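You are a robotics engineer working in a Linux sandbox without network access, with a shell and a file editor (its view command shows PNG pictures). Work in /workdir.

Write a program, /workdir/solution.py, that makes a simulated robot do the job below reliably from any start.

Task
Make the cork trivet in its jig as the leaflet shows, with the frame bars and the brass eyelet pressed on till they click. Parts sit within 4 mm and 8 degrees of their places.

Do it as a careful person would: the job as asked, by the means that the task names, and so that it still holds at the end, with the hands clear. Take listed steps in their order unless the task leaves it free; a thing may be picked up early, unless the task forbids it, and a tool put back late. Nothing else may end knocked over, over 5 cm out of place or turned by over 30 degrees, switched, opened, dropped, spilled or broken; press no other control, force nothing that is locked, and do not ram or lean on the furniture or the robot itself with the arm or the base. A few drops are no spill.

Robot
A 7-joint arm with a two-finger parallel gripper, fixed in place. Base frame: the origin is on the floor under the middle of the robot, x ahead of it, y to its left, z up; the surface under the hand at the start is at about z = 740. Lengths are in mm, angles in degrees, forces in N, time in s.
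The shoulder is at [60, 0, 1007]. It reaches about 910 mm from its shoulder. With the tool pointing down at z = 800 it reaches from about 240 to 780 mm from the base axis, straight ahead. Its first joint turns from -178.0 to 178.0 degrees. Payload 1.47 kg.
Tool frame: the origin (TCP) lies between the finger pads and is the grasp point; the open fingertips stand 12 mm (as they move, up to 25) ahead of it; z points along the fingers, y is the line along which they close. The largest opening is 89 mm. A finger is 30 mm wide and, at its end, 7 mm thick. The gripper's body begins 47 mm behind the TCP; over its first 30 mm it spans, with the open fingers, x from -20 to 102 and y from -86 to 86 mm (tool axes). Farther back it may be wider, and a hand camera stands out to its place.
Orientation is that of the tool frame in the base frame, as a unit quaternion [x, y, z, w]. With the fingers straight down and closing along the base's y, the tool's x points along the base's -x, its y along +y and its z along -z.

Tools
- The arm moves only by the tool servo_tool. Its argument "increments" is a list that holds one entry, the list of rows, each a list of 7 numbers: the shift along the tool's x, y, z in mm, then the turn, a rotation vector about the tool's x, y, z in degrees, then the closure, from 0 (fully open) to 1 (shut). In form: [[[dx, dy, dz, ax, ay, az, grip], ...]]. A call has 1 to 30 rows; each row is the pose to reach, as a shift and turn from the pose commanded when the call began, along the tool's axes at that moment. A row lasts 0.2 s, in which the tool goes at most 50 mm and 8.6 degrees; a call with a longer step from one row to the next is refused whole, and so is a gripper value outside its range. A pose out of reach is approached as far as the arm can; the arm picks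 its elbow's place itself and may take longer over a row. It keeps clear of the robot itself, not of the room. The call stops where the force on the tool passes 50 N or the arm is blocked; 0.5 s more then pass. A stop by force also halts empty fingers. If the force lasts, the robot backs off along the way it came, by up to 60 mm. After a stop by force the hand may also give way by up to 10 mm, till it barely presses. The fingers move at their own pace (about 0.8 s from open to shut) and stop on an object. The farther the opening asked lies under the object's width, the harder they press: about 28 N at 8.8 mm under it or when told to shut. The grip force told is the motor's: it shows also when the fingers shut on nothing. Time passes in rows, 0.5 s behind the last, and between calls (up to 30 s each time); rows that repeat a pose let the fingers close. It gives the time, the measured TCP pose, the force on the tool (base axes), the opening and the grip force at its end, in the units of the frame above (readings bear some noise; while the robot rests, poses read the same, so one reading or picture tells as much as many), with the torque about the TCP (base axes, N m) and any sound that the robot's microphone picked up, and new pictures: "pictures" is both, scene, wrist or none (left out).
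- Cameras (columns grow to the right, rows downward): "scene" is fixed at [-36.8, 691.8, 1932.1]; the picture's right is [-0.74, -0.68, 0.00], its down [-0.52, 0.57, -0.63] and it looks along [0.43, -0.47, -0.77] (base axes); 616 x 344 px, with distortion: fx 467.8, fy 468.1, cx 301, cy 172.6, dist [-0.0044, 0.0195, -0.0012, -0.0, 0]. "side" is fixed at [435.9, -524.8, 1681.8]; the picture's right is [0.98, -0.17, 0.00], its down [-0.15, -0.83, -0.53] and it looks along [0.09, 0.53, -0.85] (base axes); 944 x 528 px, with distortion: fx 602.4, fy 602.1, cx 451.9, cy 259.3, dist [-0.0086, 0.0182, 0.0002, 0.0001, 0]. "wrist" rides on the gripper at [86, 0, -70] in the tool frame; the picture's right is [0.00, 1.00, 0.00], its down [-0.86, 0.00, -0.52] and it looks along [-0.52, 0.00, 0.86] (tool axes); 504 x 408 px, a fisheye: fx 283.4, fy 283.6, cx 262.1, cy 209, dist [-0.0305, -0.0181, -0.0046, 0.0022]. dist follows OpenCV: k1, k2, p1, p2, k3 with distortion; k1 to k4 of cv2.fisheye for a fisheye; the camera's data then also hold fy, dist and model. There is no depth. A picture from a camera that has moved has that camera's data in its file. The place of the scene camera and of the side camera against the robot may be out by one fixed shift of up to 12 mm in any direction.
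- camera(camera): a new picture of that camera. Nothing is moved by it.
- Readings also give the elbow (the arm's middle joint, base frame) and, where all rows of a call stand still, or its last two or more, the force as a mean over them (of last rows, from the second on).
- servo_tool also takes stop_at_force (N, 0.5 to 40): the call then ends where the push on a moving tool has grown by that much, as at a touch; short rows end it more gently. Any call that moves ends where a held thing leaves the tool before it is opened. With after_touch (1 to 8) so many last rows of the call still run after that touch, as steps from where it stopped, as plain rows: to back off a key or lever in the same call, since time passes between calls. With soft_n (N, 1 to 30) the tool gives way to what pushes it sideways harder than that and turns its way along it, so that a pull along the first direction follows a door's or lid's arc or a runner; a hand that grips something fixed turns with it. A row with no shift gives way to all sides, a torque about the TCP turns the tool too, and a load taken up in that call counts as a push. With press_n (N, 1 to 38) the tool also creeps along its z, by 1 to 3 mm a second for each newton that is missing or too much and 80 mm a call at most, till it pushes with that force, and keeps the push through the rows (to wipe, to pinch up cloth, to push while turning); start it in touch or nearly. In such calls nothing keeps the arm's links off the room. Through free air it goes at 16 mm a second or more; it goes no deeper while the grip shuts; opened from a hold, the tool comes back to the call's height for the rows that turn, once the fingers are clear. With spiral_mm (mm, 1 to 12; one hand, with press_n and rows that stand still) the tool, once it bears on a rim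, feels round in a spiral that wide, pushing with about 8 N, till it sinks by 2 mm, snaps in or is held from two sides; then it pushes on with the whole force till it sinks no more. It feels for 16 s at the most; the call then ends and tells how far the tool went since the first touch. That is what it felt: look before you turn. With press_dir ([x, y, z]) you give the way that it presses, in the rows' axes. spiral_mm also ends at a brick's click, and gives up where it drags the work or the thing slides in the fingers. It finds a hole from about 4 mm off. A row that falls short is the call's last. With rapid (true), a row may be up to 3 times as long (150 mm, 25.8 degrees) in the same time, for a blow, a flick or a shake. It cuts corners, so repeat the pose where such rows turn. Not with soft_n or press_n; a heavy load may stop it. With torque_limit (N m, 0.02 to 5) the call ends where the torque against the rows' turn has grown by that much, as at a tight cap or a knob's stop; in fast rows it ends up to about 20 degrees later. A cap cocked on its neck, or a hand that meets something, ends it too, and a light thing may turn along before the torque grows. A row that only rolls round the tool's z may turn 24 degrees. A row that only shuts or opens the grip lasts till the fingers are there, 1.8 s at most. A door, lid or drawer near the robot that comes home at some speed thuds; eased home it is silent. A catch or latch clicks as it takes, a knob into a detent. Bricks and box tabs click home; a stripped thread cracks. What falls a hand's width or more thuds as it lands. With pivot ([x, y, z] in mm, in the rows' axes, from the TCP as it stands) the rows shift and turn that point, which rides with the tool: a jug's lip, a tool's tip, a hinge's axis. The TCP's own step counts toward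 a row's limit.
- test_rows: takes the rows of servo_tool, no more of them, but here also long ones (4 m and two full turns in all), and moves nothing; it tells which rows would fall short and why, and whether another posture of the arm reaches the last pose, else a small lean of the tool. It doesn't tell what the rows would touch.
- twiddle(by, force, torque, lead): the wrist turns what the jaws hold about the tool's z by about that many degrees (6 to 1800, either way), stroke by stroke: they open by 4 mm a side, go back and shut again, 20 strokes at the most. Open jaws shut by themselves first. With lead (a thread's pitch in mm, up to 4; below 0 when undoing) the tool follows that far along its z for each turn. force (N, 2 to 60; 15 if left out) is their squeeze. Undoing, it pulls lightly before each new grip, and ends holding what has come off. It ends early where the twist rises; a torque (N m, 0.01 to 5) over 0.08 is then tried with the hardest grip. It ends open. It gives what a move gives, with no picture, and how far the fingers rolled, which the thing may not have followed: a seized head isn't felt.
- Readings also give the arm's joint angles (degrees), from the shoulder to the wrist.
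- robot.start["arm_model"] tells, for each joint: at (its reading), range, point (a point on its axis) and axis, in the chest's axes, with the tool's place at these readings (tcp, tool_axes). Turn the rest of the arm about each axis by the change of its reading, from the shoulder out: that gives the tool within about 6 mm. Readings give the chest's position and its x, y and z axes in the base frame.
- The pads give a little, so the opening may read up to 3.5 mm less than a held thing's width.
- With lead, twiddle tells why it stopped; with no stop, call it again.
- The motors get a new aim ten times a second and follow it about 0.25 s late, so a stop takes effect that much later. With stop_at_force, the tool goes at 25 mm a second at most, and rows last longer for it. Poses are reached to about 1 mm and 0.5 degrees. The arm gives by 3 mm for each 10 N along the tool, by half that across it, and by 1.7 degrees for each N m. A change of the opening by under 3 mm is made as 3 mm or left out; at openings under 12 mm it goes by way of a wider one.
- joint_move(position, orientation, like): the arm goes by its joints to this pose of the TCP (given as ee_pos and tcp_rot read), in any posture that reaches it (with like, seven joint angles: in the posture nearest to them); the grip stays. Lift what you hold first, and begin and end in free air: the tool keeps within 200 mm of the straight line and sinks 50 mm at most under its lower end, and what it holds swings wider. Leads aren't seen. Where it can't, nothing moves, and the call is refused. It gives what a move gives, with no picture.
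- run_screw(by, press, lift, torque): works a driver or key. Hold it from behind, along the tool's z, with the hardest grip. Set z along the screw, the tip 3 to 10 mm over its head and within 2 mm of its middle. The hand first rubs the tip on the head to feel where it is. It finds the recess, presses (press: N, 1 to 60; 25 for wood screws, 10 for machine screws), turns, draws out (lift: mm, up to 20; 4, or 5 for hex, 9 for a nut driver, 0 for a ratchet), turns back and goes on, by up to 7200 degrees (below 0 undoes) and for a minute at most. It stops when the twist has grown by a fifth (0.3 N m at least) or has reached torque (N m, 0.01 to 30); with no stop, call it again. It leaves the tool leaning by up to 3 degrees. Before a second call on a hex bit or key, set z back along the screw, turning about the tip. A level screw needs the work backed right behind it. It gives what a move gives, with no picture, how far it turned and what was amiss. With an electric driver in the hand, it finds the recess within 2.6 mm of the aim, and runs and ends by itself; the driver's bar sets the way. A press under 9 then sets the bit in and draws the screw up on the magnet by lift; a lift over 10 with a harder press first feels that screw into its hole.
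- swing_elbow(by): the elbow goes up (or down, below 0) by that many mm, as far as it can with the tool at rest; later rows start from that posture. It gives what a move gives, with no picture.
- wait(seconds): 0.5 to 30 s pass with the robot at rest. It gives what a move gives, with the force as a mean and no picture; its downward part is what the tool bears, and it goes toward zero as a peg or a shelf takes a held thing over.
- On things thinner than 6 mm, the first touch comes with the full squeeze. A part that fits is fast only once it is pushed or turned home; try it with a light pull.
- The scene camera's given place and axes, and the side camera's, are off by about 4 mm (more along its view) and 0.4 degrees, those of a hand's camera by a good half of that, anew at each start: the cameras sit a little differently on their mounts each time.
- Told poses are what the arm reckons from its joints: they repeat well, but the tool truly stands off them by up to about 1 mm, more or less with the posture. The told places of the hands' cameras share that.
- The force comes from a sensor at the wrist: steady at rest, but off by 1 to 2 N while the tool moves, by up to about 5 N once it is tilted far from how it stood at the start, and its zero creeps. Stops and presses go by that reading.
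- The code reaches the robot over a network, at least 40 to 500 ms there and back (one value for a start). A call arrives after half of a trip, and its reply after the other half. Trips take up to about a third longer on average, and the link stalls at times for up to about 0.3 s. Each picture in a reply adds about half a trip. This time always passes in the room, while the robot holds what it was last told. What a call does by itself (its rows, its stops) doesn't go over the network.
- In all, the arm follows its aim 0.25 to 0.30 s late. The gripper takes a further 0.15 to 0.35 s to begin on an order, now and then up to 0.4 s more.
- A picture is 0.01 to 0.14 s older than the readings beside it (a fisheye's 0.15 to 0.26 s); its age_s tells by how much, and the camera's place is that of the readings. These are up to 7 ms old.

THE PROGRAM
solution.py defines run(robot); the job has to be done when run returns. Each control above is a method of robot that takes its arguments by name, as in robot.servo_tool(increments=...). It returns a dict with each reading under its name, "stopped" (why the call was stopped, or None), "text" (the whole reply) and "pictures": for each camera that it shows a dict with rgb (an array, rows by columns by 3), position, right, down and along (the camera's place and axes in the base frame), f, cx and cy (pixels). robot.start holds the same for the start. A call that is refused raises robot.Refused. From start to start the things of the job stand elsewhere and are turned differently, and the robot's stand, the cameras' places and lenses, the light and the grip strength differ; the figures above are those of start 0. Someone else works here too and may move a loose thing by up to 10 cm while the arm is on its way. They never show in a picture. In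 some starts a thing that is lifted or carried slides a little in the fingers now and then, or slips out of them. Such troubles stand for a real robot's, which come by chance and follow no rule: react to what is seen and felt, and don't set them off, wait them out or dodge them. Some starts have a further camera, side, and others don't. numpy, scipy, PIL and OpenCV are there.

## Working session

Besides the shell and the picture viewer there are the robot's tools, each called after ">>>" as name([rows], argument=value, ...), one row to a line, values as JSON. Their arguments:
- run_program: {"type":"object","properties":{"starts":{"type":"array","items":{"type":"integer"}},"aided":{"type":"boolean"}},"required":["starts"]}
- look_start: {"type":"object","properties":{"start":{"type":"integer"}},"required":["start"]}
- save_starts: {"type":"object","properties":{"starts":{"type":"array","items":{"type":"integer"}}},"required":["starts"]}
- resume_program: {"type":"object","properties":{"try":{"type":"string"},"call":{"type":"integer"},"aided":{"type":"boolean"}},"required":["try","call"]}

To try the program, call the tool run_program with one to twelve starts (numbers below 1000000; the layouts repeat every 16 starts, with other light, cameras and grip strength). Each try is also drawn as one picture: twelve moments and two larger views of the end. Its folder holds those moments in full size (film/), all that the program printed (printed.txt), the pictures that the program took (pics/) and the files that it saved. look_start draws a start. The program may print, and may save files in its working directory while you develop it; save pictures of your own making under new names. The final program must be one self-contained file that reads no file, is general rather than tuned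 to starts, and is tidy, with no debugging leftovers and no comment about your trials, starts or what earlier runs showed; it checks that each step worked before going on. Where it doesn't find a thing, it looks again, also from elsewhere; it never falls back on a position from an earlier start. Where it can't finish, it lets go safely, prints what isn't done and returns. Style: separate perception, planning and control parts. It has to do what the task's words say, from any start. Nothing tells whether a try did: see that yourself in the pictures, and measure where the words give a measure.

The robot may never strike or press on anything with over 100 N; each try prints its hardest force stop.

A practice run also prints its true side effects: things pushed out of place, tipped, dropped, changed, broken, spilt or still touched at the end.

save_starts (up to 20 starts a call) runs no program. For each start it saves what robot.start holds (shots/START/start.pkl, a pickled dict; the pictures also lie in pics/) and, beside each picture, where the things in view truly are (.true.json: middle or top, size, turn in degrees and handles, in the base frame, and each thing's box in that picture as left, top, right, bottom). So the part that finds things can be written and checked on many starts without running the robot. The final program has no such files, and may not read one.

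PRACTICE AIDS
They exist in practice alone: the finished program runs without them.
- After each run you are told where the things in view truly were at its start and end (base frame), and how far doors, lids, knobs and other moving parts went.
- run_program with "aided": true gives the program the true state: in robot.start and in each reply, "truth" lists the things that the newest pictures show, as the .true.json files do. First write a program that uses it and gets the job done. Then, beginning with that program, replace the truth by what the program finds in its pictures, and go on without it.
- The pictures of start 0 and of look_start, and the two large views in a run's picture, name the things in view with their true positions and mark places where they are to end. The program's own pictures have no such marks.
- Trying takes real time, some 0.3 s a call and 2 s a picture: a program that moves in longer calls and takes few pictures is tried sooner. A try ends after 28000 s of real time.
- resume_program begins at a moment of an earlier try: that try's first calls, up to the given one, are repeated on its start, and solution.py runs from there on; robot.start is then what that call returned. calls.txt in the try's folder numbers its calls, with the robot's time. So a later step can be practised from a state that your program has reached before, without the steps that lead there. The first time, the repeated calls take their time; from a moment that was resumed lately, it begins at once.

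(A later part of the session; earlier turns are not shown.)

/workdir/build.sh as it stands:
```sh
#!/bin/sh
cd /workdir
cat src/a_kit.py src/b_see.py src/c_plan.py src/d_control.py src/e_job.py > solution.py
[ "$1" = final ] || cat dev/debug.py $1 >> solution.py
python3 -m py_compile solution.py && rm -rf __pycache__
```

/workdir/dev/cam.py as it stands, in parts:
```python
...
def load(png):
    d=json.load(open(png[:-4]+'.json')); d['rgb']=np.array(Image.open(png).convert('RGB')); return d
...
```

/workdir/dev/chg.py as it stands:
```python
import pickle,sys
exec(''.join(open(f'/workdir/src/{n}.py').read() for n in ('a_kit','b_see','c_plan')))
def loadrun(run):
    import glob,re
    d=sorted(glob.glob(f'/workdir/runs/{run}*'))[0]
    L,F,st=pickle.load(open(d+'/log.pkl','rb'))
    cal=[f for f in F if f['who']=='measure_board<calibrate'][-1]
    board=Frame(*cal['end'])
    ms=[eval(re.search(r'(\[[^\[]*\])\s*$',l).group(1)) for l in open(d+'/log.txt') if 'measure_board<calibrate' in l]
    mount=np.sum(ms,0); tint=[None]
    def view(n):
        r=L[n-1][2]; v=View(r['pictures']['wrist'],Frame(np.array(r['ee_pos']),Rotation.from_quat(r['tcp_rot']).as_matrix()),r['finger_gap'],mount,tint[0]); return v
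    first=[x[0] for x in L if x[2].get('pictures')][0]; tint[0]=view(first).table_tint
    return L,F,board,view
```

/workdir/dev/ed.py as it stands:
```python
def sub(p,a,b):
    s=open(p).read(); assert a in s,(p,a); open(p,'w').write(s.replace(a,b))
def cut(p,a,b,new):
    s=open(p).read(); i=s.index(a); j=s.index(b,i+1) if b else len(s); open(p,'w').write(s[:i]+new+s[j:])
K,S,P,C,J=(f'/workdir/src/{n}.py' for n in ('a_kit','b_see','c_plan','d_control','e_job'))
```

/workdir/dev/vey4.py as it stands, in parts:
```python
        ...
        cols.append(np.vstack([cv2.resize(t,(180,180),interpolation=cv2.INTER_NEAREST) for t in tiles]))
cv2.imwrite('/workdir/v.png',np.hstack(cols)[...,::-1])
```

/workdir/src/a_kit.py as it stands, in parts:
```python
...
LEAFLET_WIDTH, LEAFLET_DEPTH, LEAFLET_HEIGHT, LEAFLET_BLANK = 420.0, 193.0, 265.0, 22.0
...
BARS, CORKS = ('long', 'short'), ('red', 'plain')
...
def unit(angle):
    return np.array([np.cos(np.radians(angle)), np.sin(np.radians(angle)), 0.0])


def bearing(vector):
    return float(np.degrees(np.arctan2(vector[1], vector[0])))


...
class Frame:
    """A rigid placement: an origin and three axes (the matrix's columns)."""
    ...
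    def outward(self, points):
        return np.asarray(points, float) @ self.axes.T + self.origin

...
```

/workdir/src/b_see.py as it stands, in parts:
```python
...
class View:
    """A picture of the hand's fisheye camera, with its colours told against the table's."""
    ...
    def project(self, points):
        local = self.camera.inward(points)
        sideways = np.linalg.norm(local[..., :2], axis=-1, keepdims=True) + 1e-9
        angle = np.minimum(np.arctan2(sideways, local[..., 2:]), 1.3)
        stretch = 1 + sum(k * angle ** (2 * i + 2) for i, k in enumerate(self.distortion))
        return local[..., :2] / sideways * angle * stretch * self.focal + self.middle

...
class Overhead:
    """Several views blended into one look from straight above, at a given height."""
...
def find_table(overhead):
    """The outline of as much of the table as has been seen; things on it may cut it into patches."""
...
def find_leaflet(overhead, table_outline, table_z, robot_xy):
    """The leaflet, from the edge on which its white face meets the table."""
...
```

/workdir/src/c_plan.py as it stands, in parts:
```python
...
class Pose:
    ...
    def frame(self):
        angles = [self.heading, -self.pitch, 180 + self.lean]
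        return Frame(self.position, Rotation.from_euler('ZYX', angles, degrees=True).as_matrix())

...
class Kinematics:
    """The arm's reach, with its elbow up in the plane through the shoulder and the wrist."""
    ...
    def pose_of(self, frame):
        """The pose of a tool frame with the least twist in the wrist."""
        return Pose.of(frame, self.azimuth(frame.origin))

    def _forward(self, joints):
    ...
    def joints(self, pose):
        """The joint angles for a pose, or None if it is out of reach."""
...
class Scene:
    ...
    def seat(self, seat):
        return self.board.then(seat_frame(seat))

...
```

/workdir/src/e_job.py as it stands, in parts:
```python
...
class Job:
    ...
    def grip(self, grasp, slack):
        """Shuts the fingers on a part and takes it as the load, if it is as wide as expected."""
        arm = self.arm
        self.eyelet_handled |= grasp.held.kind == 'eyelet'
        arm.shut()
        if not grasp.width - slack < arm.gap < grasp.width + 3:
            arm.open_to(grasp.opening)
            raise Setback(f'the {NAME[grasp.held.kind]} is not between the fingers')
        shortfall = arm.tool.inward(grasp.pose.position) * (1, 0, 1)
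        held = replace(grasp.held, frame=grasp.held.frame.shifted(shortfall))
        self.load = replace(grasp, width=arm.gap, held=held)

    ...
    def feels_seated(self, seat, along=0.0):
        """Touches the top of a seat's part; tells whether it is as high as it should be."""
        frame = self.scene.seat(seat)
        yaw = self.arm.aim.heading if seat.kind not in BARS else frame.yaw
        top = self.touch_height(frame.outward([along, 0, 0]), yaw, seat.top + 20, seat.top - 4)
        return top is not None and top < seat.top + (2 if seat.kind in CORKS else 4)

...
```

```bash
cd /workdir && cp -r src bak/src4 && python3 - <<'E'
exec(open('/workdir/dev/ed.py').read())
sub(J,"""yaw, seat.top + 20, seat.top - 4)
        return top is not None and top < seat.top + (2 if seat.kind in CORKS else 4)""","""yaw, seat.top + 20, seat.top - 7)
        return top is not None and -4 < top - seat.top < (2 if seat.kind in CORKS else 4)""")
sub(J,"if not grasp.width - slack < arm.gap < grasp.width + 3:","if not grasp.width - slack < arm.gap < grasp.width + (3 if grasp.apt else 6):")
E
cat dev/tsurvey.py; ls shots | head -30; ls shots/0 shots/0/pics; python3 -c "
import json;d=json.load(open([__import__('glob').glob('shots/0/pics/*side*.true.json')][0][0]));print(json.dumps(d)[:1500])"
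cat runs/019_*/log.txt runs/014_*/log.txt | grep "feel_down<touch_height<feels_seated" | awk '{print $7}' | head -0
```

```text
# replays the first survey of logged runs through the current perception
exec(open('/workdir/dev/chg.py').read())
import os,re,glob
DB='/workdir/dev/surveys.pkl'
db=pickle.load(open(DB,'rb')) if os.path.exists(DB) else {}
for d in sys.argv[1:]:
    run=os.path.basename(d.rstrip('/'))
    L,F,board,view=loadrun(run+'/../'+run)
    ns=[n for n,tag,r in L if r.get('pictures') and 'look_down' in tag and n<[m for m,t,_ in L if 'calibrate' in t][0]][-5:]
    txt=open(d+'/log.txt').read()
    ms=[eval(re.search(r'(\[[^\[]*\])\s*$',l).group(1)) for l in txt.split('\n') if 'measure_board<calibrate' in l]
    old=eval(re.findall(r'PARTS (.*)',txt.split('look_closely')[0])[-1])
    db[int(run.split('start')[1])]=([(L[n-1][2]['pictures']['wrist'],L[n-1][2]['ee_pos'],L[n-1][2]['tcp_rot']) for n in ns],np.sum(ms,0),board.origin,board.axes,old)
pickle.dump(db,open(DB,'wb'))
for s,(P_,mount,o_,a_,old) in sorted(db.items()):
    S=Scene(); S.board=Frame(o_,a_); S.table_z=o_[2]; tint=None; views=[]
    for p,e,q in P_:
        views.append(View(p,Frame(np.array(e),Rotation.from_quat(q).as_matrix()),89,mount,tint)); tint=views[0].table_tint
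    foot=np.array([60,0,0.]); mid=foot+560*unit(bearing(o_-foot))
    o=Overhead(views,mid,620,o_[2]); T=find_table(o); leaf=find_leaflet(o,T,o_[2],foot[:2])
    b=find_board(Overhead(views,mid,620,o_[2]+9),T,o_[2])
    o=Overhead([v.without(S.work_boxes()[1:]+[leaf]*(leaf is not None)) for v in views],mid,620,o_[2]+11)
    got=find_parts(o,T,S.board,set(SIZE),[],True)
    red={k:[] for k in SIZE}
    for g in got: red[g.kind]+=list(o.tone[g.box.distance(o.points)<-1][:,0])
    err=[min([np.hypot(g.frame.origin[0]-x,g.frame.origin[1]-y) for g in got if g.kind==k],default=999) for k,x,y,_ in old]
    print(s,len(got),len(old),'err',round(max(err),1),'leaf',leaf is not None,'board',b is not None,'red 2/50%',np.percentile(red['red'],[2,50]).round(2),'bar 50/98%',np.percentile(red['long']+red['short'],[50,98]).round(2),'plain',np.percentile(red['plain'],98).round(2),'eye',np.percentile(red['eyelet'] or [0],98).round(2))
0
1
10
11
12
13
14
15
2
3
4
5
6
7
8
9
shots/0:
pics
start.pkl

shots/0/pics:
000_scene.json
000_scene.png
000_scene.true.json
000_side.json
000_side.png
000_side.true.json
000_wrist.json
000_wrist.png
000_wrist.true.json
{"time_s": 0.0, "things": [{"name": "red stained cork", "centre": [508.0, -202.0, 752.0], "size": [49.0, 24.0, 24.0], "yaw": -104.0, "tilt": 10, "foot_top_z": [738.0, 766.0], "box": [449, 376, 465, 411]}, {"name": "red stained cork", "centre": [621.0, -287.0, 752.0], "size": [49.0, 24.0, 24.0], "yaw": -99.0, "tilt": 10, "foot_top_z": [738.0, 766.0], "box": [530, 416, 548, 453]}, {"name": "red stained cork", "centre": [674.0, -276.0, 752.0], "size": [49.0, 24.0, 24.0], "yaw": -89.0, "tilt": 10, "foot_top_z": [738.0, 766.0], "box": [559, 404, 582, 439]}, {"name": "red stained cork", "centre": [758.0, -127.0, 752.0], "size": [49.0, 24.0, 24.0],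 "yaw": -115.0, "tilt": 10, "foot_top_z": [738.0, 766.0], "box": [585, 312, 602, 343]}, {"name": "plain cork", "centre": [435.0, -281.0, 752.0], "size": [49.0, 24.0, 24.0], "yaw": -96.0, "tilt": 10, "foot_top_z": [738.0, 766.0], "box": [410, 433, 428, 469]}, {"name": "plain cork", "centre": [632.0, -193.0, 752.0], "size": [49.0, 24.0, 24.0], "yaw": -89.0, "tilt": 10, "foot_top_z": [738.0, 766.0], "box": [520, 359, 542, 393]}, {"name": "plain cork", "centre": [692.0, -188.0, 752.0], "size": [49.0, 24.0, 24.0], "yaw": -60.0, "tilt": 10, "foot_top_z": [738.0, 766.0], "box": [551, 351, 582, 383]}, {"name": "plain cork", "centre": [725.0, -310.0, 752.0], "size": [49.0, 24.0, 24.0], "yaw": -81.0, "tilt": 10, "foot_top_z": [738.0, 766.0], "box": [594, 420, 623, 456]}, {"name": "long frame bar", "centre": [413.0, 38.0, 748.0], "size": [146.0, 18.0
```

```bash
cd /workdir && python3 dev/tsurvey.py runs/019_start* 2>&1 | cut -c1-150
cat > dev/leaf.py <<'E'
exec(open('/workdir/dev/chg.py').read())
db=pickle.load(open('/workdir/dev/surveys.pkl','rb'))
tiles={}
for s,(P_,mount,o_,a_,old) in sorted(db.items()):
    if s%16 in tiles: continue
    tint=None; views=[]
    for p,e,q in P_:
        views.append(View(p,Frame(np.array(e),Rotation.from_quat(q).as_matrix()),89,mount,tint)); tint=views[0].table_tint
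    foot=np.array([60,0,0.]); mid=foot+560*unit(bearing(o_-foot))
    o=Overhead(views,mid,620,o_[2]); T=find_table(o); leaf=find_leaflet(o,T,o_[2],foot[:2])
    if leaf is None: continue
    u,v=np.meshgrid(np.linspace(.5,-.5,450),np.linspace(1,0,300))
    pts=leaf.frame.outward(np.dstack([-(1-v)*LEAFLET_DEPTH/2,u*LEAFLET_WIDTH,v*LEAFLET_HEIGHT]))
    acc=np.zeros(pts.shape); best=np.zeros(u.shape)
    for vw,(p,_,_) in zip(views,P_):
        px=vw.project(pts).astype(np.float32)
        w=cv2.remap(vw.clear,px,None,cv2.INTER_NEAREST)/np.linalg.norm(pts-vw.camera.origin,axis=-1)
        im=cv2.remap(np.asarray(p['rgb']),px,None,cv2.INTER_CUBIC)
        acc[w>best]=im[w>best]; best=np.maximum(best,w)
    t=np.clip(acc*230/np.percentile(acc,97),0,255).astype(np.uint8).copy(); cv2.putText(t,f'{s%16} ({s})',(5,20),0,.7,(0,0,255),2); tiles[s%16]=t
print(sorted(tiles))
T=[tiles.get(i,np.zeros((300,450,3),np.uint8)) for i in range(16)]
cv2.imwrite('/workdir/v.png',np.vstack([np.hstack(T[i:i+4]) for i in range(0,16,4)])[...,::-1])
E
python3 dev/leaf.py
```

```text
2 13 13 err 2.2 leaf True board True red 2/50% [0.53 0.85] bar 50/98% [0.39 0.5 ] plain 0.41 eye 0.52
32 13 13 err 2.1 leaf True board True red 2/50% [0.56 0.85] bar 50/98% [0.41 0.49] plain 0.42 eye 0.39
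33 13 13 err 2.3 leaf True board True red 2/50% [0.58 0.86] bar 50/98% [0.41 0.46] plain 0.42 eye 0.36
35 13 13 err 3.7 leaf True board True red 2/50% [0.52 0.84] bar 50/98% [0.41 0.45] plain 0.42 eye 0.34
36 13 13 err 2.1 leaf True board True red 2/50% [0.43 0.84] bar 50/98% [0.39 0.45] plain 0.41 eye 0.37
37 13 13 err 3.0 leaf True board True red 2/50% [0.46 0.87] bar 50/98% [0.46 0.55] plain 0.44 eye 0.42
38 13 13 err 2.3 leaf True board True red 2/50% [0.52 0.85] bar 50/98% [0.42 0.48] plain 0.4 eye 0.4
39 13 13 err 2.8 leaf True board True red 2/50% [0.55 0.84] bar 50/98% [0.4  0.49] plain 0.42 eye 0.42
40 13 13 err 2.9 leaf True board True red 2/50% [0.59 0.84] bar 50/98% [0.38 0.44] plain 0.4 eye 0.38
41 13 13 err 3.0 leaf True board True red 2/50% [0.53 0.84] bar 50/98% [0.44 0.49] plain 0.41 eye 0.36
44 13 13 err 3.3 leaf True board True red 2/50% [0.57 0.84] bar 50/98% [0.44 0.49] plain 0.43 eye 0.39
45 13 13 err 2.9 leaf True board True red 2/50% [0.58 0.86] bar 50/98% [0.4  0.49] plain 0.4 eye 0.37
46 13 13 err 3.2 leaf True board True red 2/50% [0.56 0.86] bar 50/98% [0.41 0.48] plain 0.42 eye 0.41
47 13 13 err 2.8 leaf True board True red 2/50% [0.51 0.85] bar 50/98% [0.41 0.48] plain 0.41 eye 0.39
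49 13 13 err 1.7 leaf True board True red 2/50% [0.54 0.84] bar 50/98% [0.39 0.45] plain 0.4 eye 0.31
52 13 13 err 0.4 leaf True board True red 2/50% [0.51 0.85] bar 50/98% [0.4  0.46] plain 0.4 eye 0.35
55 13 13 err 0.7 leaf True board True red 2/50% [0.51 0.84] bar 50/98% [0.4  0.49] plain 0.42 eye 0.4
57 13 13 err 2.2 leaf True board True red 2/50% [0.51 0.84] bar 50/98% [0.43 0.47] plain 0.42 eye 0.4
58 13 13 err 2.5 leaf True board True red 2/50% [0.52 0.85] bar 50/98% [0.39 0.46] plain 0.41 eye 0.4
59 13 13 err 0.3 leaf True board True red 2/50% [0.53 0.84] bar 50/98% [0.43 0.5 ] plain 0.41 eye 0.41
[0, 1, 2, 3, 4, 5, 6, 7, 8, 9, 10, 11, 12, 13, 14, 15]
```

View /workdir/v.png

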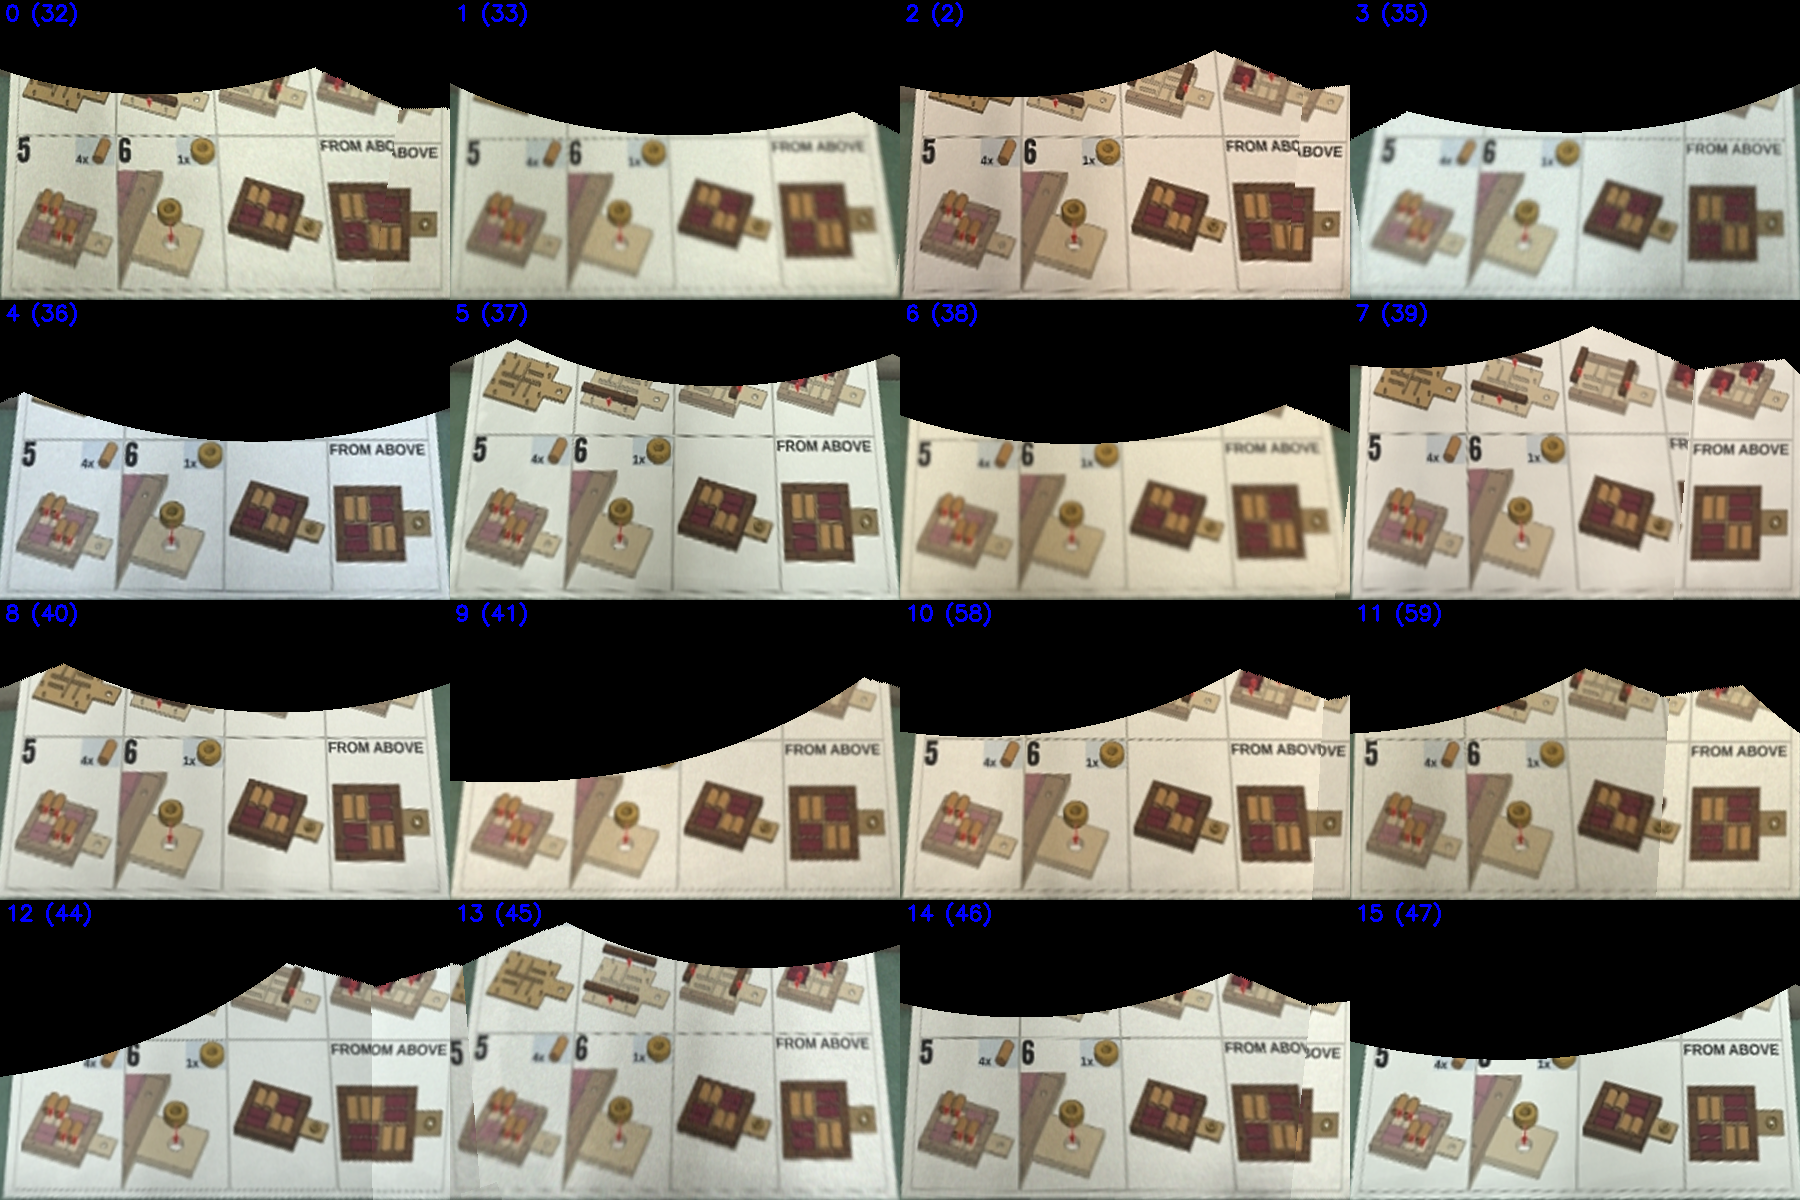

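```bash
cd /workdir && ./build.sh final && cat > dev/unused.py <<'E'
import ast,collections,re
src=open('/workdir/solution.py').read(); t=ast.parse(src)
words=collections.Counter(re.findall(r'[A-Za-z_]\w*',src))
defs=set()
for n in ast.walk(t):
    if isinstance(n,(ast.FunctionDef,ast.ClassDef)): defs.add(n.name)
    if isinstance(n,ast.Name) and isinstance(n.ctx,ast.Store): defs.add(n.id)
    if isinstance(n,ast.Attribute) and isinstance(n.ctx,ast.Store): defs.add(n.attr)
    if isinstance(n,ast.alias): defs.add(n.asname or n.name)
loads=collections.Counter([n.id for n in ast.walk(t) if isinstance(n,ast.Name) and isinstance(n.ctx,ast.Load)]+[n.attr for n in ast.walk(t) if isinstance(n,ast.Attribute) and isinstance(n.ctx,ast.Load)])
print('never read:',sorted(d for d in defs if not loads[d]))
for f in ast.walk(t):
    if isinstance(f,ast.FunctionDef):
        L={n.id for n in ast.walk(f) if isinstance(n,ast.Name) and isinstance(n.ctx,ast.Load)}
        S={n.id for n in ast.walk(f) if isinstance(n,ast.Name) and isinstance(n.ctx,ast.Store)}|{a.arg for a in f.args.args}
        if S-L-{'_','self'}: print(f.name,S-L-{'_','self'})
        if f.end_lineno-f.lineno>32: print('long',f.name,f.end_lineno-f.lineno)
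import builtins
alln=defs|{a.arg for n in ast.walk(t) if isinstance(n,ast.arguments) for a in n.args+[x for x in (n.vararg,n.kwarg) if x]}|{n.name for n in ast.walk(t) if isinstance(n,ast.ExceptHandler)}
print('undefined',{n.id for n in ast.walk(t) if isinstance(n,ast.Name)}-alln-set(dir(builtins)))
for i,l in enumerate(src.split('\n'),1):
    if len(l)>120: print(i,len(l),l.strip()[:80])
E
python3 dev/unused.py; grep -n -i "start\b.*[0-9]\|trial\|debug\|todo" solution.py | head
```

```text
never read: ['JIG_TOP', '_', '__init__', 'run']
long eyelet_as_it_lies 37
undefined set()
876 121 boxes += [Box.between((x - HOLE_RADIUS, y - HOLE_RADIUS, 0), (x + HOLE_RADIUS, y
495:    def line(self, start, end, outward, layer, spacing=4.0):
1138:        return min(room_at(step) for a, b in zip([start] + route, route) for step in a.steps_to(b, 20, 8))
1142:    needed = min(room_at(start), room_at(goal), 2 * LEAFLET_MARGIN)
1214:            if np.linalg.norm(goal.position - start.position) + np.abs(goal.angles - start.angles).max() > 2:
```

```bash
cd /workdir && python3 -c "
import json;d=json.load(open('shots/0/pics/000_side.true.json'))
for t in d['things'][8:]: print(t)
print({k:v for k,v in d.items() if k!='things'})"; for d in runs/01[1-9]_*; do [ -f $d/log.txt ] && echo -n "$(basename $d): " && grep "measure_board<line_up" $d/log.txt | grep -o "sup [0-9.]*" | awk '{if(m==""||$2<m)m=$2}END{print m}'; done | tr '\n' ' '
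```

```text
{'name': 'long frame bar', 'centre': [413.0, 38.0, 748.0], 'size': [146.0, 18.0, 16.0], 'yaw': -87.0, 'tilt': 0, 'foot_top_z': [740.0, 756.0], 'box': [375, 240, 391, 302]}
{'name': 'short frame bar', 'centre': [398.0, 281.0, 748.0], 'size': [18.0, 109.0, 16.0], 'yaw': -23.0, 'tilt': 0, 'foot_top_z': [740.0, 756.0], 'box': [348, 151, 373, 196]}
{'name': 'long frame bar', 'centre': [620.0, 248.0, 748.0], 'size': [146.0, 18.0, 16.0], 'yaw': 148.0, 'tilt': 0, 'foot_top_z': [740.0, 756.0], 'box': [437, 157, 508, 189]}
{'name': 'short frame bar', 'centre': [713.0, 432.0, 748.0], 'size': [18.0, 109.0, 16.0], 'yaw': -108.0, 'tilt': 0, 'foot_top_z': [740.0, 756.0], 'box': [473, 95, 523, 112]}
{'name': 'brass eyelet', 'centre': [717.0, 152.0, 748.0], 'size': [24.0, 23.0, 17.0], 'yaw': 49.0, 'tilt': 0, 'foot_top_z': [740.0, 757.0], 'box': [524, 196, 537, 209]}
{'time_s': 0.0}
011_start33: 0.8 011_start35: 0.86 011_start38: 0.85 011_start39: 0.86 012_start41:  012_start42: 0.88 012_start43: 0.87 013_start41: 0.87 013_start44: 0.87 013_start45:  014_start44: 0.87 014_start45: 0.87 014_start46: 0.88 014_start47: 0.85 015_start19: 0.94 015_start2:  016_start2:  016_start20:  017_start2: 0.94 017_start20: 0.94 017_start22: 0.95 018_start44: 0.87 018_start45: 0.88 018_start46: 0.71 019_start49: 0.87 019_start52: 0.87 019_start55: 0.59 019_start57: 0.84 019_start58: 0.83 019_start59: 0.87 
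```

```bash
cd /workdir && grep -n -B9 -A12 "measure_board<line_up.*sup 0.59" runs/019_start55/log.txt | cut -c1-190; grep "measure_board<line_up" runs/019_start55/log.txt | cut -c30-120
```

```text
151-112 t 284.4 travel<pick<take                   [748.7, 191.0, 803.9] [-8.9, -0.0, 0.0] F [0.2, -0.1, 0.2] g 36.4 J [34, -33, 76, 34]   
152-113 t 287.7 feel_down<pick<take                [749.3, 190.4, 772.9] [-8.9, 0.1, 0.0] F [-0.1, -0.2, 0.3] g 36.4 J [33, -33, 73, 35]   
153-114 t 289.1 shut<grip<pick                     [749.4, 190.4, 771.8] [-8.9, 0.1, 0.0] F [-0.1, 0.2, 0.2] g 17.8 J [33, -33, 73, 35]   
154-115 t 293.1 travel<look_from<line_up           [620.0, -89.6, 817.4] [-6.0, -0.1, -0.1] F [-0.1, 0.3, -0.1] g 17.8 J [44, -32, 53, 17] PIC  
155-      FIT measure_held<line_up short d [-0.11, 0.31, -0.01] [-0.0, 0.16, -0.13] sup 0.69 at [619.8, -89.9, 793.0] 173.9 
156-      FIT measure_held<line_up short d [-3.85, 0.23, 5.89] [-0.0, 2.14, 0.6] sup 0.58 at [626.5, -90.5, 798.9] 174.6 
157-      FIT measure_held<line_up short d [-3.11, 0.31, -0.01] [-0.0, 0.16, -0.13] sup 0.69 at [619.8, -89.9, 793.0] 173.9 
158-      FIT measure_held<line_up short d [-0.94, 0.25, 6.02] [-0.0, 2.23, 0.59] sup 0.53 at [626.6, -90.6, 799.0] 174.6 
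159-      FIT measure_held<line_up short d [-5.37, 0.23, -0.09] [-0.0, 0.75, -0.11] sup 0.42 at [619.0, -89.8, 792.9] 173.9 
160:      FIT measure_board<line_up  d [0.24, -0.29, 0.0] [0.0, 0.0, -0.12] sup 0.59 at [626.1, -26.0, 739.4] -95.9 
161-116 t 294.6 insert<fill<next_step              [620.0, -88.9, 800.9] [-6.0, -0.1, -0.2] F [0.2, 0.1, 0.4] g 17.8 J [42, -33, 52, 18]   
162-117 t 296.8 feel_down<insert<fill              [620.0, -88.7, 786.0] [-6.0, -0.1, -0.2] F [0.2, -0.1, 0.0] g 17.8 J [41, -34, 50, 19]   
163-118 t 298.3 open_to<insert<fill                [620.0, -88.9, 786.2] [-5.7, -0.1, -0.2] F [0.0, 0.2, 0.2] g 26.9 J [41, -34, 50, 19]   
164-119 t 299.5 touch_height<feels_seated<make_fast [619.8, -88.8, 808.9] [-5.7, -0.1, -0.2] F [0.2, 0.1, -0.2] g 26.9 J [43, -32, 52, 17]   
165-120 t 301.1 shut<touch_height<feels_seated     [619.9, -88.9, 808.9] [-5.7, -0.1, -0.2] F [0.2, 0.0, -0.1] g 0.0 J [43, -32, 52, 17]   
166-121 t 304.1 feel_down<touch_height<feels_seated [620.3, -88.8, 790.5] [-5.7, -0.1, -0.2] F [-0.5, 0.3, 0.6] g 0.0 J [41, -33, 50, 18]   stopped in row 12: the force on the tool changed b
167-122 t 305.2 press<make_fast<fill               [621.5, -88.8, 790.3] [-5.6, 0.1, -0.2] F [-2.1, 0.6, 8.5] g 0.0 J [41, -34, 50, 18]   
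168-123 t 306.2 press<make_fast<fill               [621.5, -88.8, 790.2] [-5.6, 0.1, -0.2] F [-4.1, 0.8, 12.1] g 0.0 J [41, -34, 50, 18]   
169-124 t 307.3 press<make_fast<fill               [621.5, -88.9, 789.3] [-5.6, 0.1, -0.3] F [-3.6, 0.4, 15.2] g 0.0 J [41, -34, 50, 18]  snap 
170-125 t 309.9 travel<look_from<inspect           [561.6, -23.1, 889.0] [-2.7, 15.2, 0.0] F [-0.1, 0.3, 0.4] g 88.9 J [61, -11, 30, 8] PIC  
171-126 t 313.7 travel<look_from<look_closely      [638.9, -162.0, 848.5] [-106.7, 6.5, -0.1] F [0.0, 0.2, 0.3] g 66.8 J [27, -26, 60, 108]   
172-127 t 317.4 travel<look_from<look_closely      [702.0, -273.7, 816.9] [169.9, 0.1, 0.0] F [0.0, 0.1, 0.2] g 66.8 J [10, -9, 69, 171] PIC  
up  d [-0.37, 0.16, 0.0] [0.0, 0.0, 0.12] sup 0.93 at [626.3, -24.4, 739.4] -95.7 
up  d [0.1, 1.32, 0.0] [0.0, 0.0, -0.33] sup 0.85 at [627.6, -24.6, 739.4] -96.0 
up  d [1.32, -1.02, 0.0] [0.0, 0.0, 0.22] sup 0.89 at [626.5, -25.8, 739.4] -95.8 
up  d [0.24, -0.29, 0.0] [0.0, 0.0, -0.12] sup 0.59 at [626.1, -26.0, 739.4] -95.9 
up  d [-0.53, 0.09, 0.0] [0.0, 0.0, -0.12] sup 0.89 at [626.6, -25.3, 739.4] -95.9 
up  d [-0.13, -0.14, 0.0] [0.0, 0.0, -0.0] sup 0.87 at [626.5, -25.2, 739.4] -95.9 
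up  d [0.08, 0.56, 0.0] [0.0, 0.0, 0.0] sup 0.89 at [627.0, -25.3, 739.4] -95.9 
up  d [0.12, -0.17, 0.0] [0.0, 0.0, 0.01] sup 0.89 at [626.8, -25.4, 739.4] -95.9 
up  d [-0.33, -0.2, 0.0] [0.0, 0.0, -0.05] sup 0.88 at [626.7, -25.1, 739.4] -96.0 
up  d [0.46, 0.61, 0.0] [0.0, 0.0, 0.41] sup 0.86 at [627.2, -25.6, 739.4] -95.6 
up  d [-0.24, -0.43, 0.0] [0.0, 0.0, -0.35] sup 0.89 at [626.8, -25.3, 739.4] -95.9 
up  d [0.09, 0.19, 0.0] [0.0, 0.0, 0.05] sup 0.92 at [627.0, -25.4, 739.4] -95.9 
up  d [-0.17, -0.31, 0.0] [0.0, 0.0, 0.01] sup 0.84 at [626.7, -25.2, 739.4] -95.8 
```

```bash
cd /workdir && cat dev/slide.py | head -30; cat dev/theld.py; python3 - <<'E'
import glob,re,pickle,numpy as np
for d in sorted(glob.glob('runs/019_*')+glob.glob('runs/014_*')):
    L,F,st=pickle.load(open(d+'/log.pkl','rb'))
    J=np.array([r['joint angles'] for _,_,r in L]); E=np.array([r['elbow'] for _,_,r in L])
    print(d,'J3',J[:,2].min(),J[:,2].max(),'J5',J[:,4].min(),J[:,4].max(),'elbow z',E[:,2].min())
    rows=[l for l in open(d+'/log.txt')]
    grp=[]
    for l in rows+['']:
        if 'measure_held' in l: grp.append(l)
        elif grp:
            if len(grp)==5:
                s=[float(re.search(r'sup (\S+)',g).group(1)) for g in grp]; at=np.array([eval(re.search(r'at (\[.*?\])',g).group(1)) for g in grp])
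                far=np.linalg.norm(at-at[0],axis=1)>2
                print('    ',grp[0].split()[2],s[0],'d',re.search(r' d (\[.*?\] \[.*?\])',grp[0]).group(1),'rival',max([(x,(a-at[0]).round(1).tolist()) for x,f,a in zip(s,far,at) if f],default=None))
            grp=[]
E
```

```text
exec(open('/workdir/dev/chg.py').read())
import glob
for d in sys.argv[1:]:
    L,F,st=pickle.load(open(d+'/log.pkl','rb')); ref=None; out=[]
    for n,tag,r in L:
        if not r.get('truth'): continue
        T=Frame(np.array(r['ee_pos']),Rotation.from_quat(r['tcp_rot']).as_matrix())
        t=min(r['truth'],key=lambda t:np.linalg.norm(T.inward(t['centre'])-(0,0,25))+99*('board' in t['name'])); c=T.inward(t['centre'])
        if tag.startswith('shut<grip'): ref=(c,t.get('tilt'),t['yaw']-T.yaw)
        elif 'open_to' in tag: ref=None
        elif ref is not None and np.abs(c-ref[0]).max()>1.8:
            out.append((n,tag[:22],t['name'][:6],(c-ref[0]).round(1).tolist(),t.get('tilt'),ref[1])); ref=(c,*ref[1:])
    print(d,*out,sep='\n  ')
exec(open('/workdir/dev/chg.py').read())
import os,time
DB='/workdir/dev/held.pkl'
if not os.path.exists(DB):
    db=[]
    for run in ('014_start44','014_start45','014_start46','014_start47','011_start39','010_start36'):
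        L,F,board,view=loadrun(run)
        first=[x[0] for x in L if x[2].get('pictures')][0]; tint=view(first).table_tint
        for f in F:
            if f['who']=='measure_part<measure_held':
                r=L[f['n']-1][2]; db.append((f['kind'],r['pictures']['wrist'],r['ee_pos'],r['tcp_rot'],r['finger_gap'],f['cam'],tint,f['start'],f['end']))
    pickle.dump(db,open(DB,'wb'))
db=pickle.load(open(DB,'rb')); rng=np.random.default_rng(0); R=collections.defaultdict(list); t0=time.time()
for kind,p,e,q,g,cam,tint,st,en in db:
    T=Frame(np.array(e),Rotation.from_quat(q).as_matrix()); v=View(p,T,g,np.zeros(6),tint); v.camera=Frame(*cam); st,en=Frame(*st),Frame(*en)
    for name,(dx,dz,a) in dict(none=(0,0,0),x3=(3,0,0),x6=(6,0,0),z3=(0,3,0),a5=(0,0,5),all=(3,2,4)).items():
        s=rng.choice([-1,1],2)
        f=Frame(st.origin+s[0]*dx*T.axes[:,0]+dz*UP,st.axes).turned_about(st.origin,(s[1]*a*T.axes[:,1])*(kind in BARS))
        fit=measure_held(v,Part(kind,f)); d=fit.frame.origin-en.origin
        R[kind if kind=='eyelet' else 'bar' if kind in BARS else 'cork',name].append((np.hypot(*d[:2]),abs(d[2]),fit.support))
for k in sorted(R): a=np.array(R[k]); print(k,'xy 50/90/max',np.percentile(a[:,0],[50,90,100]).round(1),'z',np.percentile(a[:,1],[50,100]).round(1),'sup',np.percentile(a[:,2],[0,50]).round(2))
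print(time.time()-t0)
runs/014_start44 J3 -17.7 57.2 J5 -28.1 36.5 elbow z 1028.0
runs/014_start45 J3 -44.8 33.5 J5 -30.9 24.0 elbow z 1004.9
runs/014_start46 J3 -26.8 27.4 J5 -28.9 18.4 elbow z 1061.0
runs/014_start47 J3 -17.7 22.1 J5 -20.4 9.4 elbow z 1040.3
runs/019_start49 J3 -57.1 14.5 J5 -35.2 25.2 elbow z 1020.1
     long 0.84 d [-0.44, 0.17, 0.75] [0.0, 0.25, -0.19] rival (0.63, [-0.7, -3.9, 2.1])
     long 0.91 d [0.51, -0.07, 0.75] [0.0, -0.23, -0.19] rival (0.67, [-0.6, -3.4, 1.0])
     short 0.74 d [-0.21, 0.05, -1.64] [0.0, -0.01, -0.07] rival (0.62, [6.7, -1.4, 5.6])
     short 0.71 d [0.25, -0.31, 0.5] [-0.0, -0.06, -0.19] rival (0.54, [5.4, -0.8, 3.5])
     eyelet 1.0 d [-0.21, -0.15, 0.0] [0.0, 0.0, 0.0] rival (0.09, [6.6, -3.2, 0.0])
runs/019_start52 J3 -53.4 39.9 J5 -30.2 22.7 elbow z 1005.1
     long 0.85 d [-0.12, 0.33, 0.48] [0.0, 0.43, -0.13] rival (0.62, [-1.6, -5.9, 4.8])
     long 0.92 d [0.84, -0.38, 0.12] [-0.0, -0.57, -0.16] rival (0.66, [-0.7, -3.3, 1.1])
     short 0.59 d [-0.25, 0.37, 0.01] [0.0, 0.05, -0.06] rival (0.4, [3.8, -0.9, 2.9])
     short 0.64 d [0.38, -0.33, 0.07] [-0.0, -0.03, -0.02] rival (0.51, [7.3, -1.2, 6.4])
     eyelet 1.0 d [1.15, -0.48, 0.0] [0.0, 0.0, 0.0] rival (0.15, [-2.0, 3.6, 0.0])
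runs/019_start55 J3 -26.9 139.8 J5 -96.0 9.7 elbow z 985.9
     long 0.88 d [0.18, -0.34, 0.53] [-0.0, -0.66, -0.13] rival (0.66, [0.2, 4.2, 2.5])
     long 0.96 d [0.09, -0.22, 0.37] [0.0, -0.13, -0.11] rival (0.7, [0.5, 3.4, 1.1])
     short 0.77 d [-0.37, -0.28, 0.14] [-0.0, 0.04, -0.17] rival (0.62, [7.1, -1.3, 6.7])
     short 0.69 d [-0.11, 0.31, -0.01] [-0.0, 0.16, -0.13] rival (0.58, [6.7, -0.6, 5.9])
     eyelet 1.0 d [0.07, -0.49, 0.0] [0.0, 0.0, 0.0] rival None
runs/019_start57 J3 -56.4 17.7 J5 -31.4 14.1 elbow z 1050.1
     long 0.84 d [0.12, 0.39, 0.33] [0.0, -0.28, -0.14] rival (0.57, [5.1, 4.6, 5.5])
     long 0.87 d [0.06, 0.03, 0.22] [-0.0, -0.06, -0.02] rival (0.58, [5.6, 3.9, 5.3])
     short 0.73 d [0.06, 0.3, -0.13] [-0.0, 0.27, -0.01] rival (0.52, [4.2, -6.6, 6.9])
     short 0.63 d [0.69, 0.04, 0.01] [0.0, -0.08, -0.23] rival (0.41, [4.0, -4.9, 4.4])
     eyelet 1.0 d [-0.7, -0.22, 0.0] [0.0, 0.0, 0.0] rival (0.14, [4.2, -5.5, 0.0])
runs/019_start58 J3 -18.4 24.8 J5 -18.1 15.3 elbow z 1051.1
     long 0.8 d [0.45, -0.22, 0.62] [0.0, -0.3, 0.03] rival (0.56, [-0.4, -4.2, -3.1])
     long 0.83 d [0.02, -0.3, 0.65] [-0.0, -0.11, -0.19] rival (0.63, [0.8, 3.3, 2.7])
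     short 0.77 d [0.3, 0.34, 0.17] [-0.0, 0.24, -0.23] rival (0.63, [7.1, -1.4, 6.1])
     short 0.71 d [-0.02, 0.51, -0.03] [-0.0, 0.25, -0.2] rival (0.57, [6.3, -1.3, 5.1])
     eyelet 0.81 d [-0.51, -0.16, 0.0] [0.0, 0.0, 0.0] rival (0.09, [7.1, -0.9, 0.0])
runs/019_start59 J3 -19.8 20.2 J5 -18.7 17.4 elbow z 1034.0
     long 0.86 d [0.15, 0.04, 1.05] [0.0, -0.3, 0.08] rival (0.61, [1.3, 7.0, 5.8])
     long 0.88 d [0.18, -0.04, -2.08] [0.0, -0.16, -0.05] rival (0.66, [1.5, 5.0, 3.1])
     short 0.76 d [0.95, 0.22, -0.02] [-0.0, -0.59, -0.08] rival (0.59, [7.5, -2.4, 7.1])
     short 0.63 d [-0.12, -0.17, 0.09] [0.0, -0.07, -0.23] rival (0.27, [3.6, -1.4, 0.0])
     eyelet 0.65 d [-0.46, -0.25, 0.0] [0.0, 0.0, 0.0] rival (0.14, [7.0, 0.5, 0.0])
```

```bash
cd /workdir && python3 - <<'E'
import pickle,numpy as np
L,F,st=pickle.load(open('runs/019_start55/log.pkl','rb'))
for n,t,r in L:
    if 'inspect' in t or (abs(r['joint angles'][2])>75 and 'travel' in t) or 'posture' in t: print(n,t[-18:],np.round(r['ee_pos']),np.round(r['joint angles']).astype(int),np.round(r['elbow']))
print(st['arm_model']['range'])
E
grep SETBACK runs/019_start55/log.txt
```

```text
2 back<find_the_work [ 287. -329. 1100.] [-52 -15  -3 110  -1  84   1] [  43.   18. 1304.]
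3 back<find_the_work [ 4.6e+02 -1.0e+00  1.1e+03] [  0 -15   0 110   0  84   0] [  36.    0. 1304.]
7 stand_back<prepare [ 460.    0. 1100.] [  0 -15   0 111   0  84   0] [  35.    0. 1304.]
8 stand_back<prepare [ 459.  -14. 1100.] [ -1 -15  -1 111   0  84   0] [  35.    0. 1304.]
23 <look_from<inspect [561. -22. 889.] [ -5   3   3 132  -1  30   0] [ 128.   -4. 1297.]
38 <look_from<inspect [562. -21. 889.] [  1   3  -4 132   0  30   0] [ 129.   -2. 1297.]
44 stand_back<recover [ 391.  225. 1099.] [ 33 -15   1 111   0  84   0] [  38.  -13. 1304.]
45 stand_back<recover [ 459.  -16. 1099.] [ -2 -15   0 111   0  84   0] [3.500e+01 1.000e+00 1.304e+03]
51 <look_from<inspect [562. -22. 889.] [ -1   3  -2 132   0  30   0] [ 129.   -2. 1297.]
88 <look_from<inspect [563. -21. 890.] [-65   8  62 131 -12  31   9] [ 129.  -36. 1294.]
110 <look_from<inspect [561. -22. 889.] [-61   6  58 132 -10  30   7] [ 127.  -28. 1296.]
125 <look_from<inspect [562. -23. 889.] [-64   6  61 132 -11  30   8] [ 127.  -32. 1295.]
139 <look_from<inspect [561. -22. 889.] [-79  14  77 131 -26  32  19] [ 126.  -73. 1288.]
151 <look_from<inspect [561. -22. 889.] [-78  15  77 131 -26  33  19] [ 127.  -74. 1287.]
163 <look_from<inspect [562. -23. 889.] [-78  14  76 131 -24  32  17] [ 127.  -69. 1289.]
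175 <look_from<inspect [562. -23. 889.] [-78  14  76 131 -24  32  18] [ 127.  -69. 1289.]
187 <look_from<inspect [562. -22. 889.] [-78  14  76 131 -24  33  17] [ 127.  -70. 1288.]
199 <look_from<inspect [562. -23. 889.] [-78  13  75 131 -24  32  17] [ 127.  -68. 1289.]
211 <look_from<inspect [562. -23. 889.] [-75  11  73 132 -20  31  14] [ 127.  -54. 1292.]
225 <look_from<inspect [562. -22. 889.] [-81  18  79 130 -31  35  22] [ 127.  -91. 1282.]
241 <look_from<inspect [561. -22. 889.] [-80  16  79 131 -29  33  20] [ 126.  -82. 1285.]
243 tand_back<withdraw [ 460.  -18. 1099.] [-125   40  140  124  -31   75   26] [  -2. -148. 1258.]
244 tand_back<withdraw [ 460.  -18. 1100.] [ -3 -15   0 111   0  84   0] [3.500e+01 1.000e+00 1.304e+03]
[[-175.0, 175.0], [-116.0, 118.0], [-175.0, 175.0], [-3.0, 181.0], [-175.0, 175.0], [-95.0, 178.0], [-175.0, 175.0]]
   !!! SETBACK the long bar is not where it was seen
```

```bash
cd /workdir && python3 - <<'E'
exec(open('/workdir/dev/chg.py').read())
import glob
for d in sorted(glob.glob('runs/019_*')+glob.glob('runs/014_*')+glob.glob('runs/011_*')+glob.glob('runs/018_*')):
    try: L,F,st=pickle.load(open(d+'/log.pkl','rb'))
    except Exception as e: continue
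    K=Kinematics(st); out=[]
    for i,(n,t,r) in enumerate(L):
        if 'inspect' in t or (i+1<len(L) and 'posture' in L[i+1][1] and 'posture' not in t):
            j=np.array(r['joint angles']); T=Frame(np.array(r['ee_pos']),Rotation.from_quat(r['tcp_rot']).as_matrix())
            g=K.joints(K.pose_of(T))
            P=np.array([K._forward(j+(g-j)*s)[0].origin for s in np.linspace(0,1,11)])
            if abs(j[2])>30: out.append(('I' if 'inspect' in t else 'S',int(j[2]),int(np.linalg.norm(P-P[0],axis=1).max()),int((P[:,2]-P[0,2]).min())))
    print(d,out)
E
```

```text
runs/011_start39 [('S', 57, 70, 0), ('I', 53, 5, -5), ('I', 50, 4, -4), ('S', 33, 14, 0)]
runs/014_start44 [('S', 57, 73, 0)]
runs/014_start45 [('S', -44, 17, 0)]
runs/014_start46 []
runs/014_start47 []
runs/019_start49 [('S', -57, 68, 0)]
runs/019_start52 []
runs/019_start55 [('I', 62, 11, -10), ('I', 58, 7, -7), ('I', 61, 9, -8), ('I', 77, 33, -32), ('I', 76, 33, -32), ('I', 75, 30, -28), ('I', 76, 30, -29), ('I', 76, 31, -29), ('I', 75, 29, -28), ('I', 72, 22, -21), ('I', 79, 44, -42), ('I', 78, 38, -37), ('S', 139, 204, -204)]
runs/019_start57 [('S', -56, 56, 0)]
runs/019_start58 []
runs/019_start59 []
```

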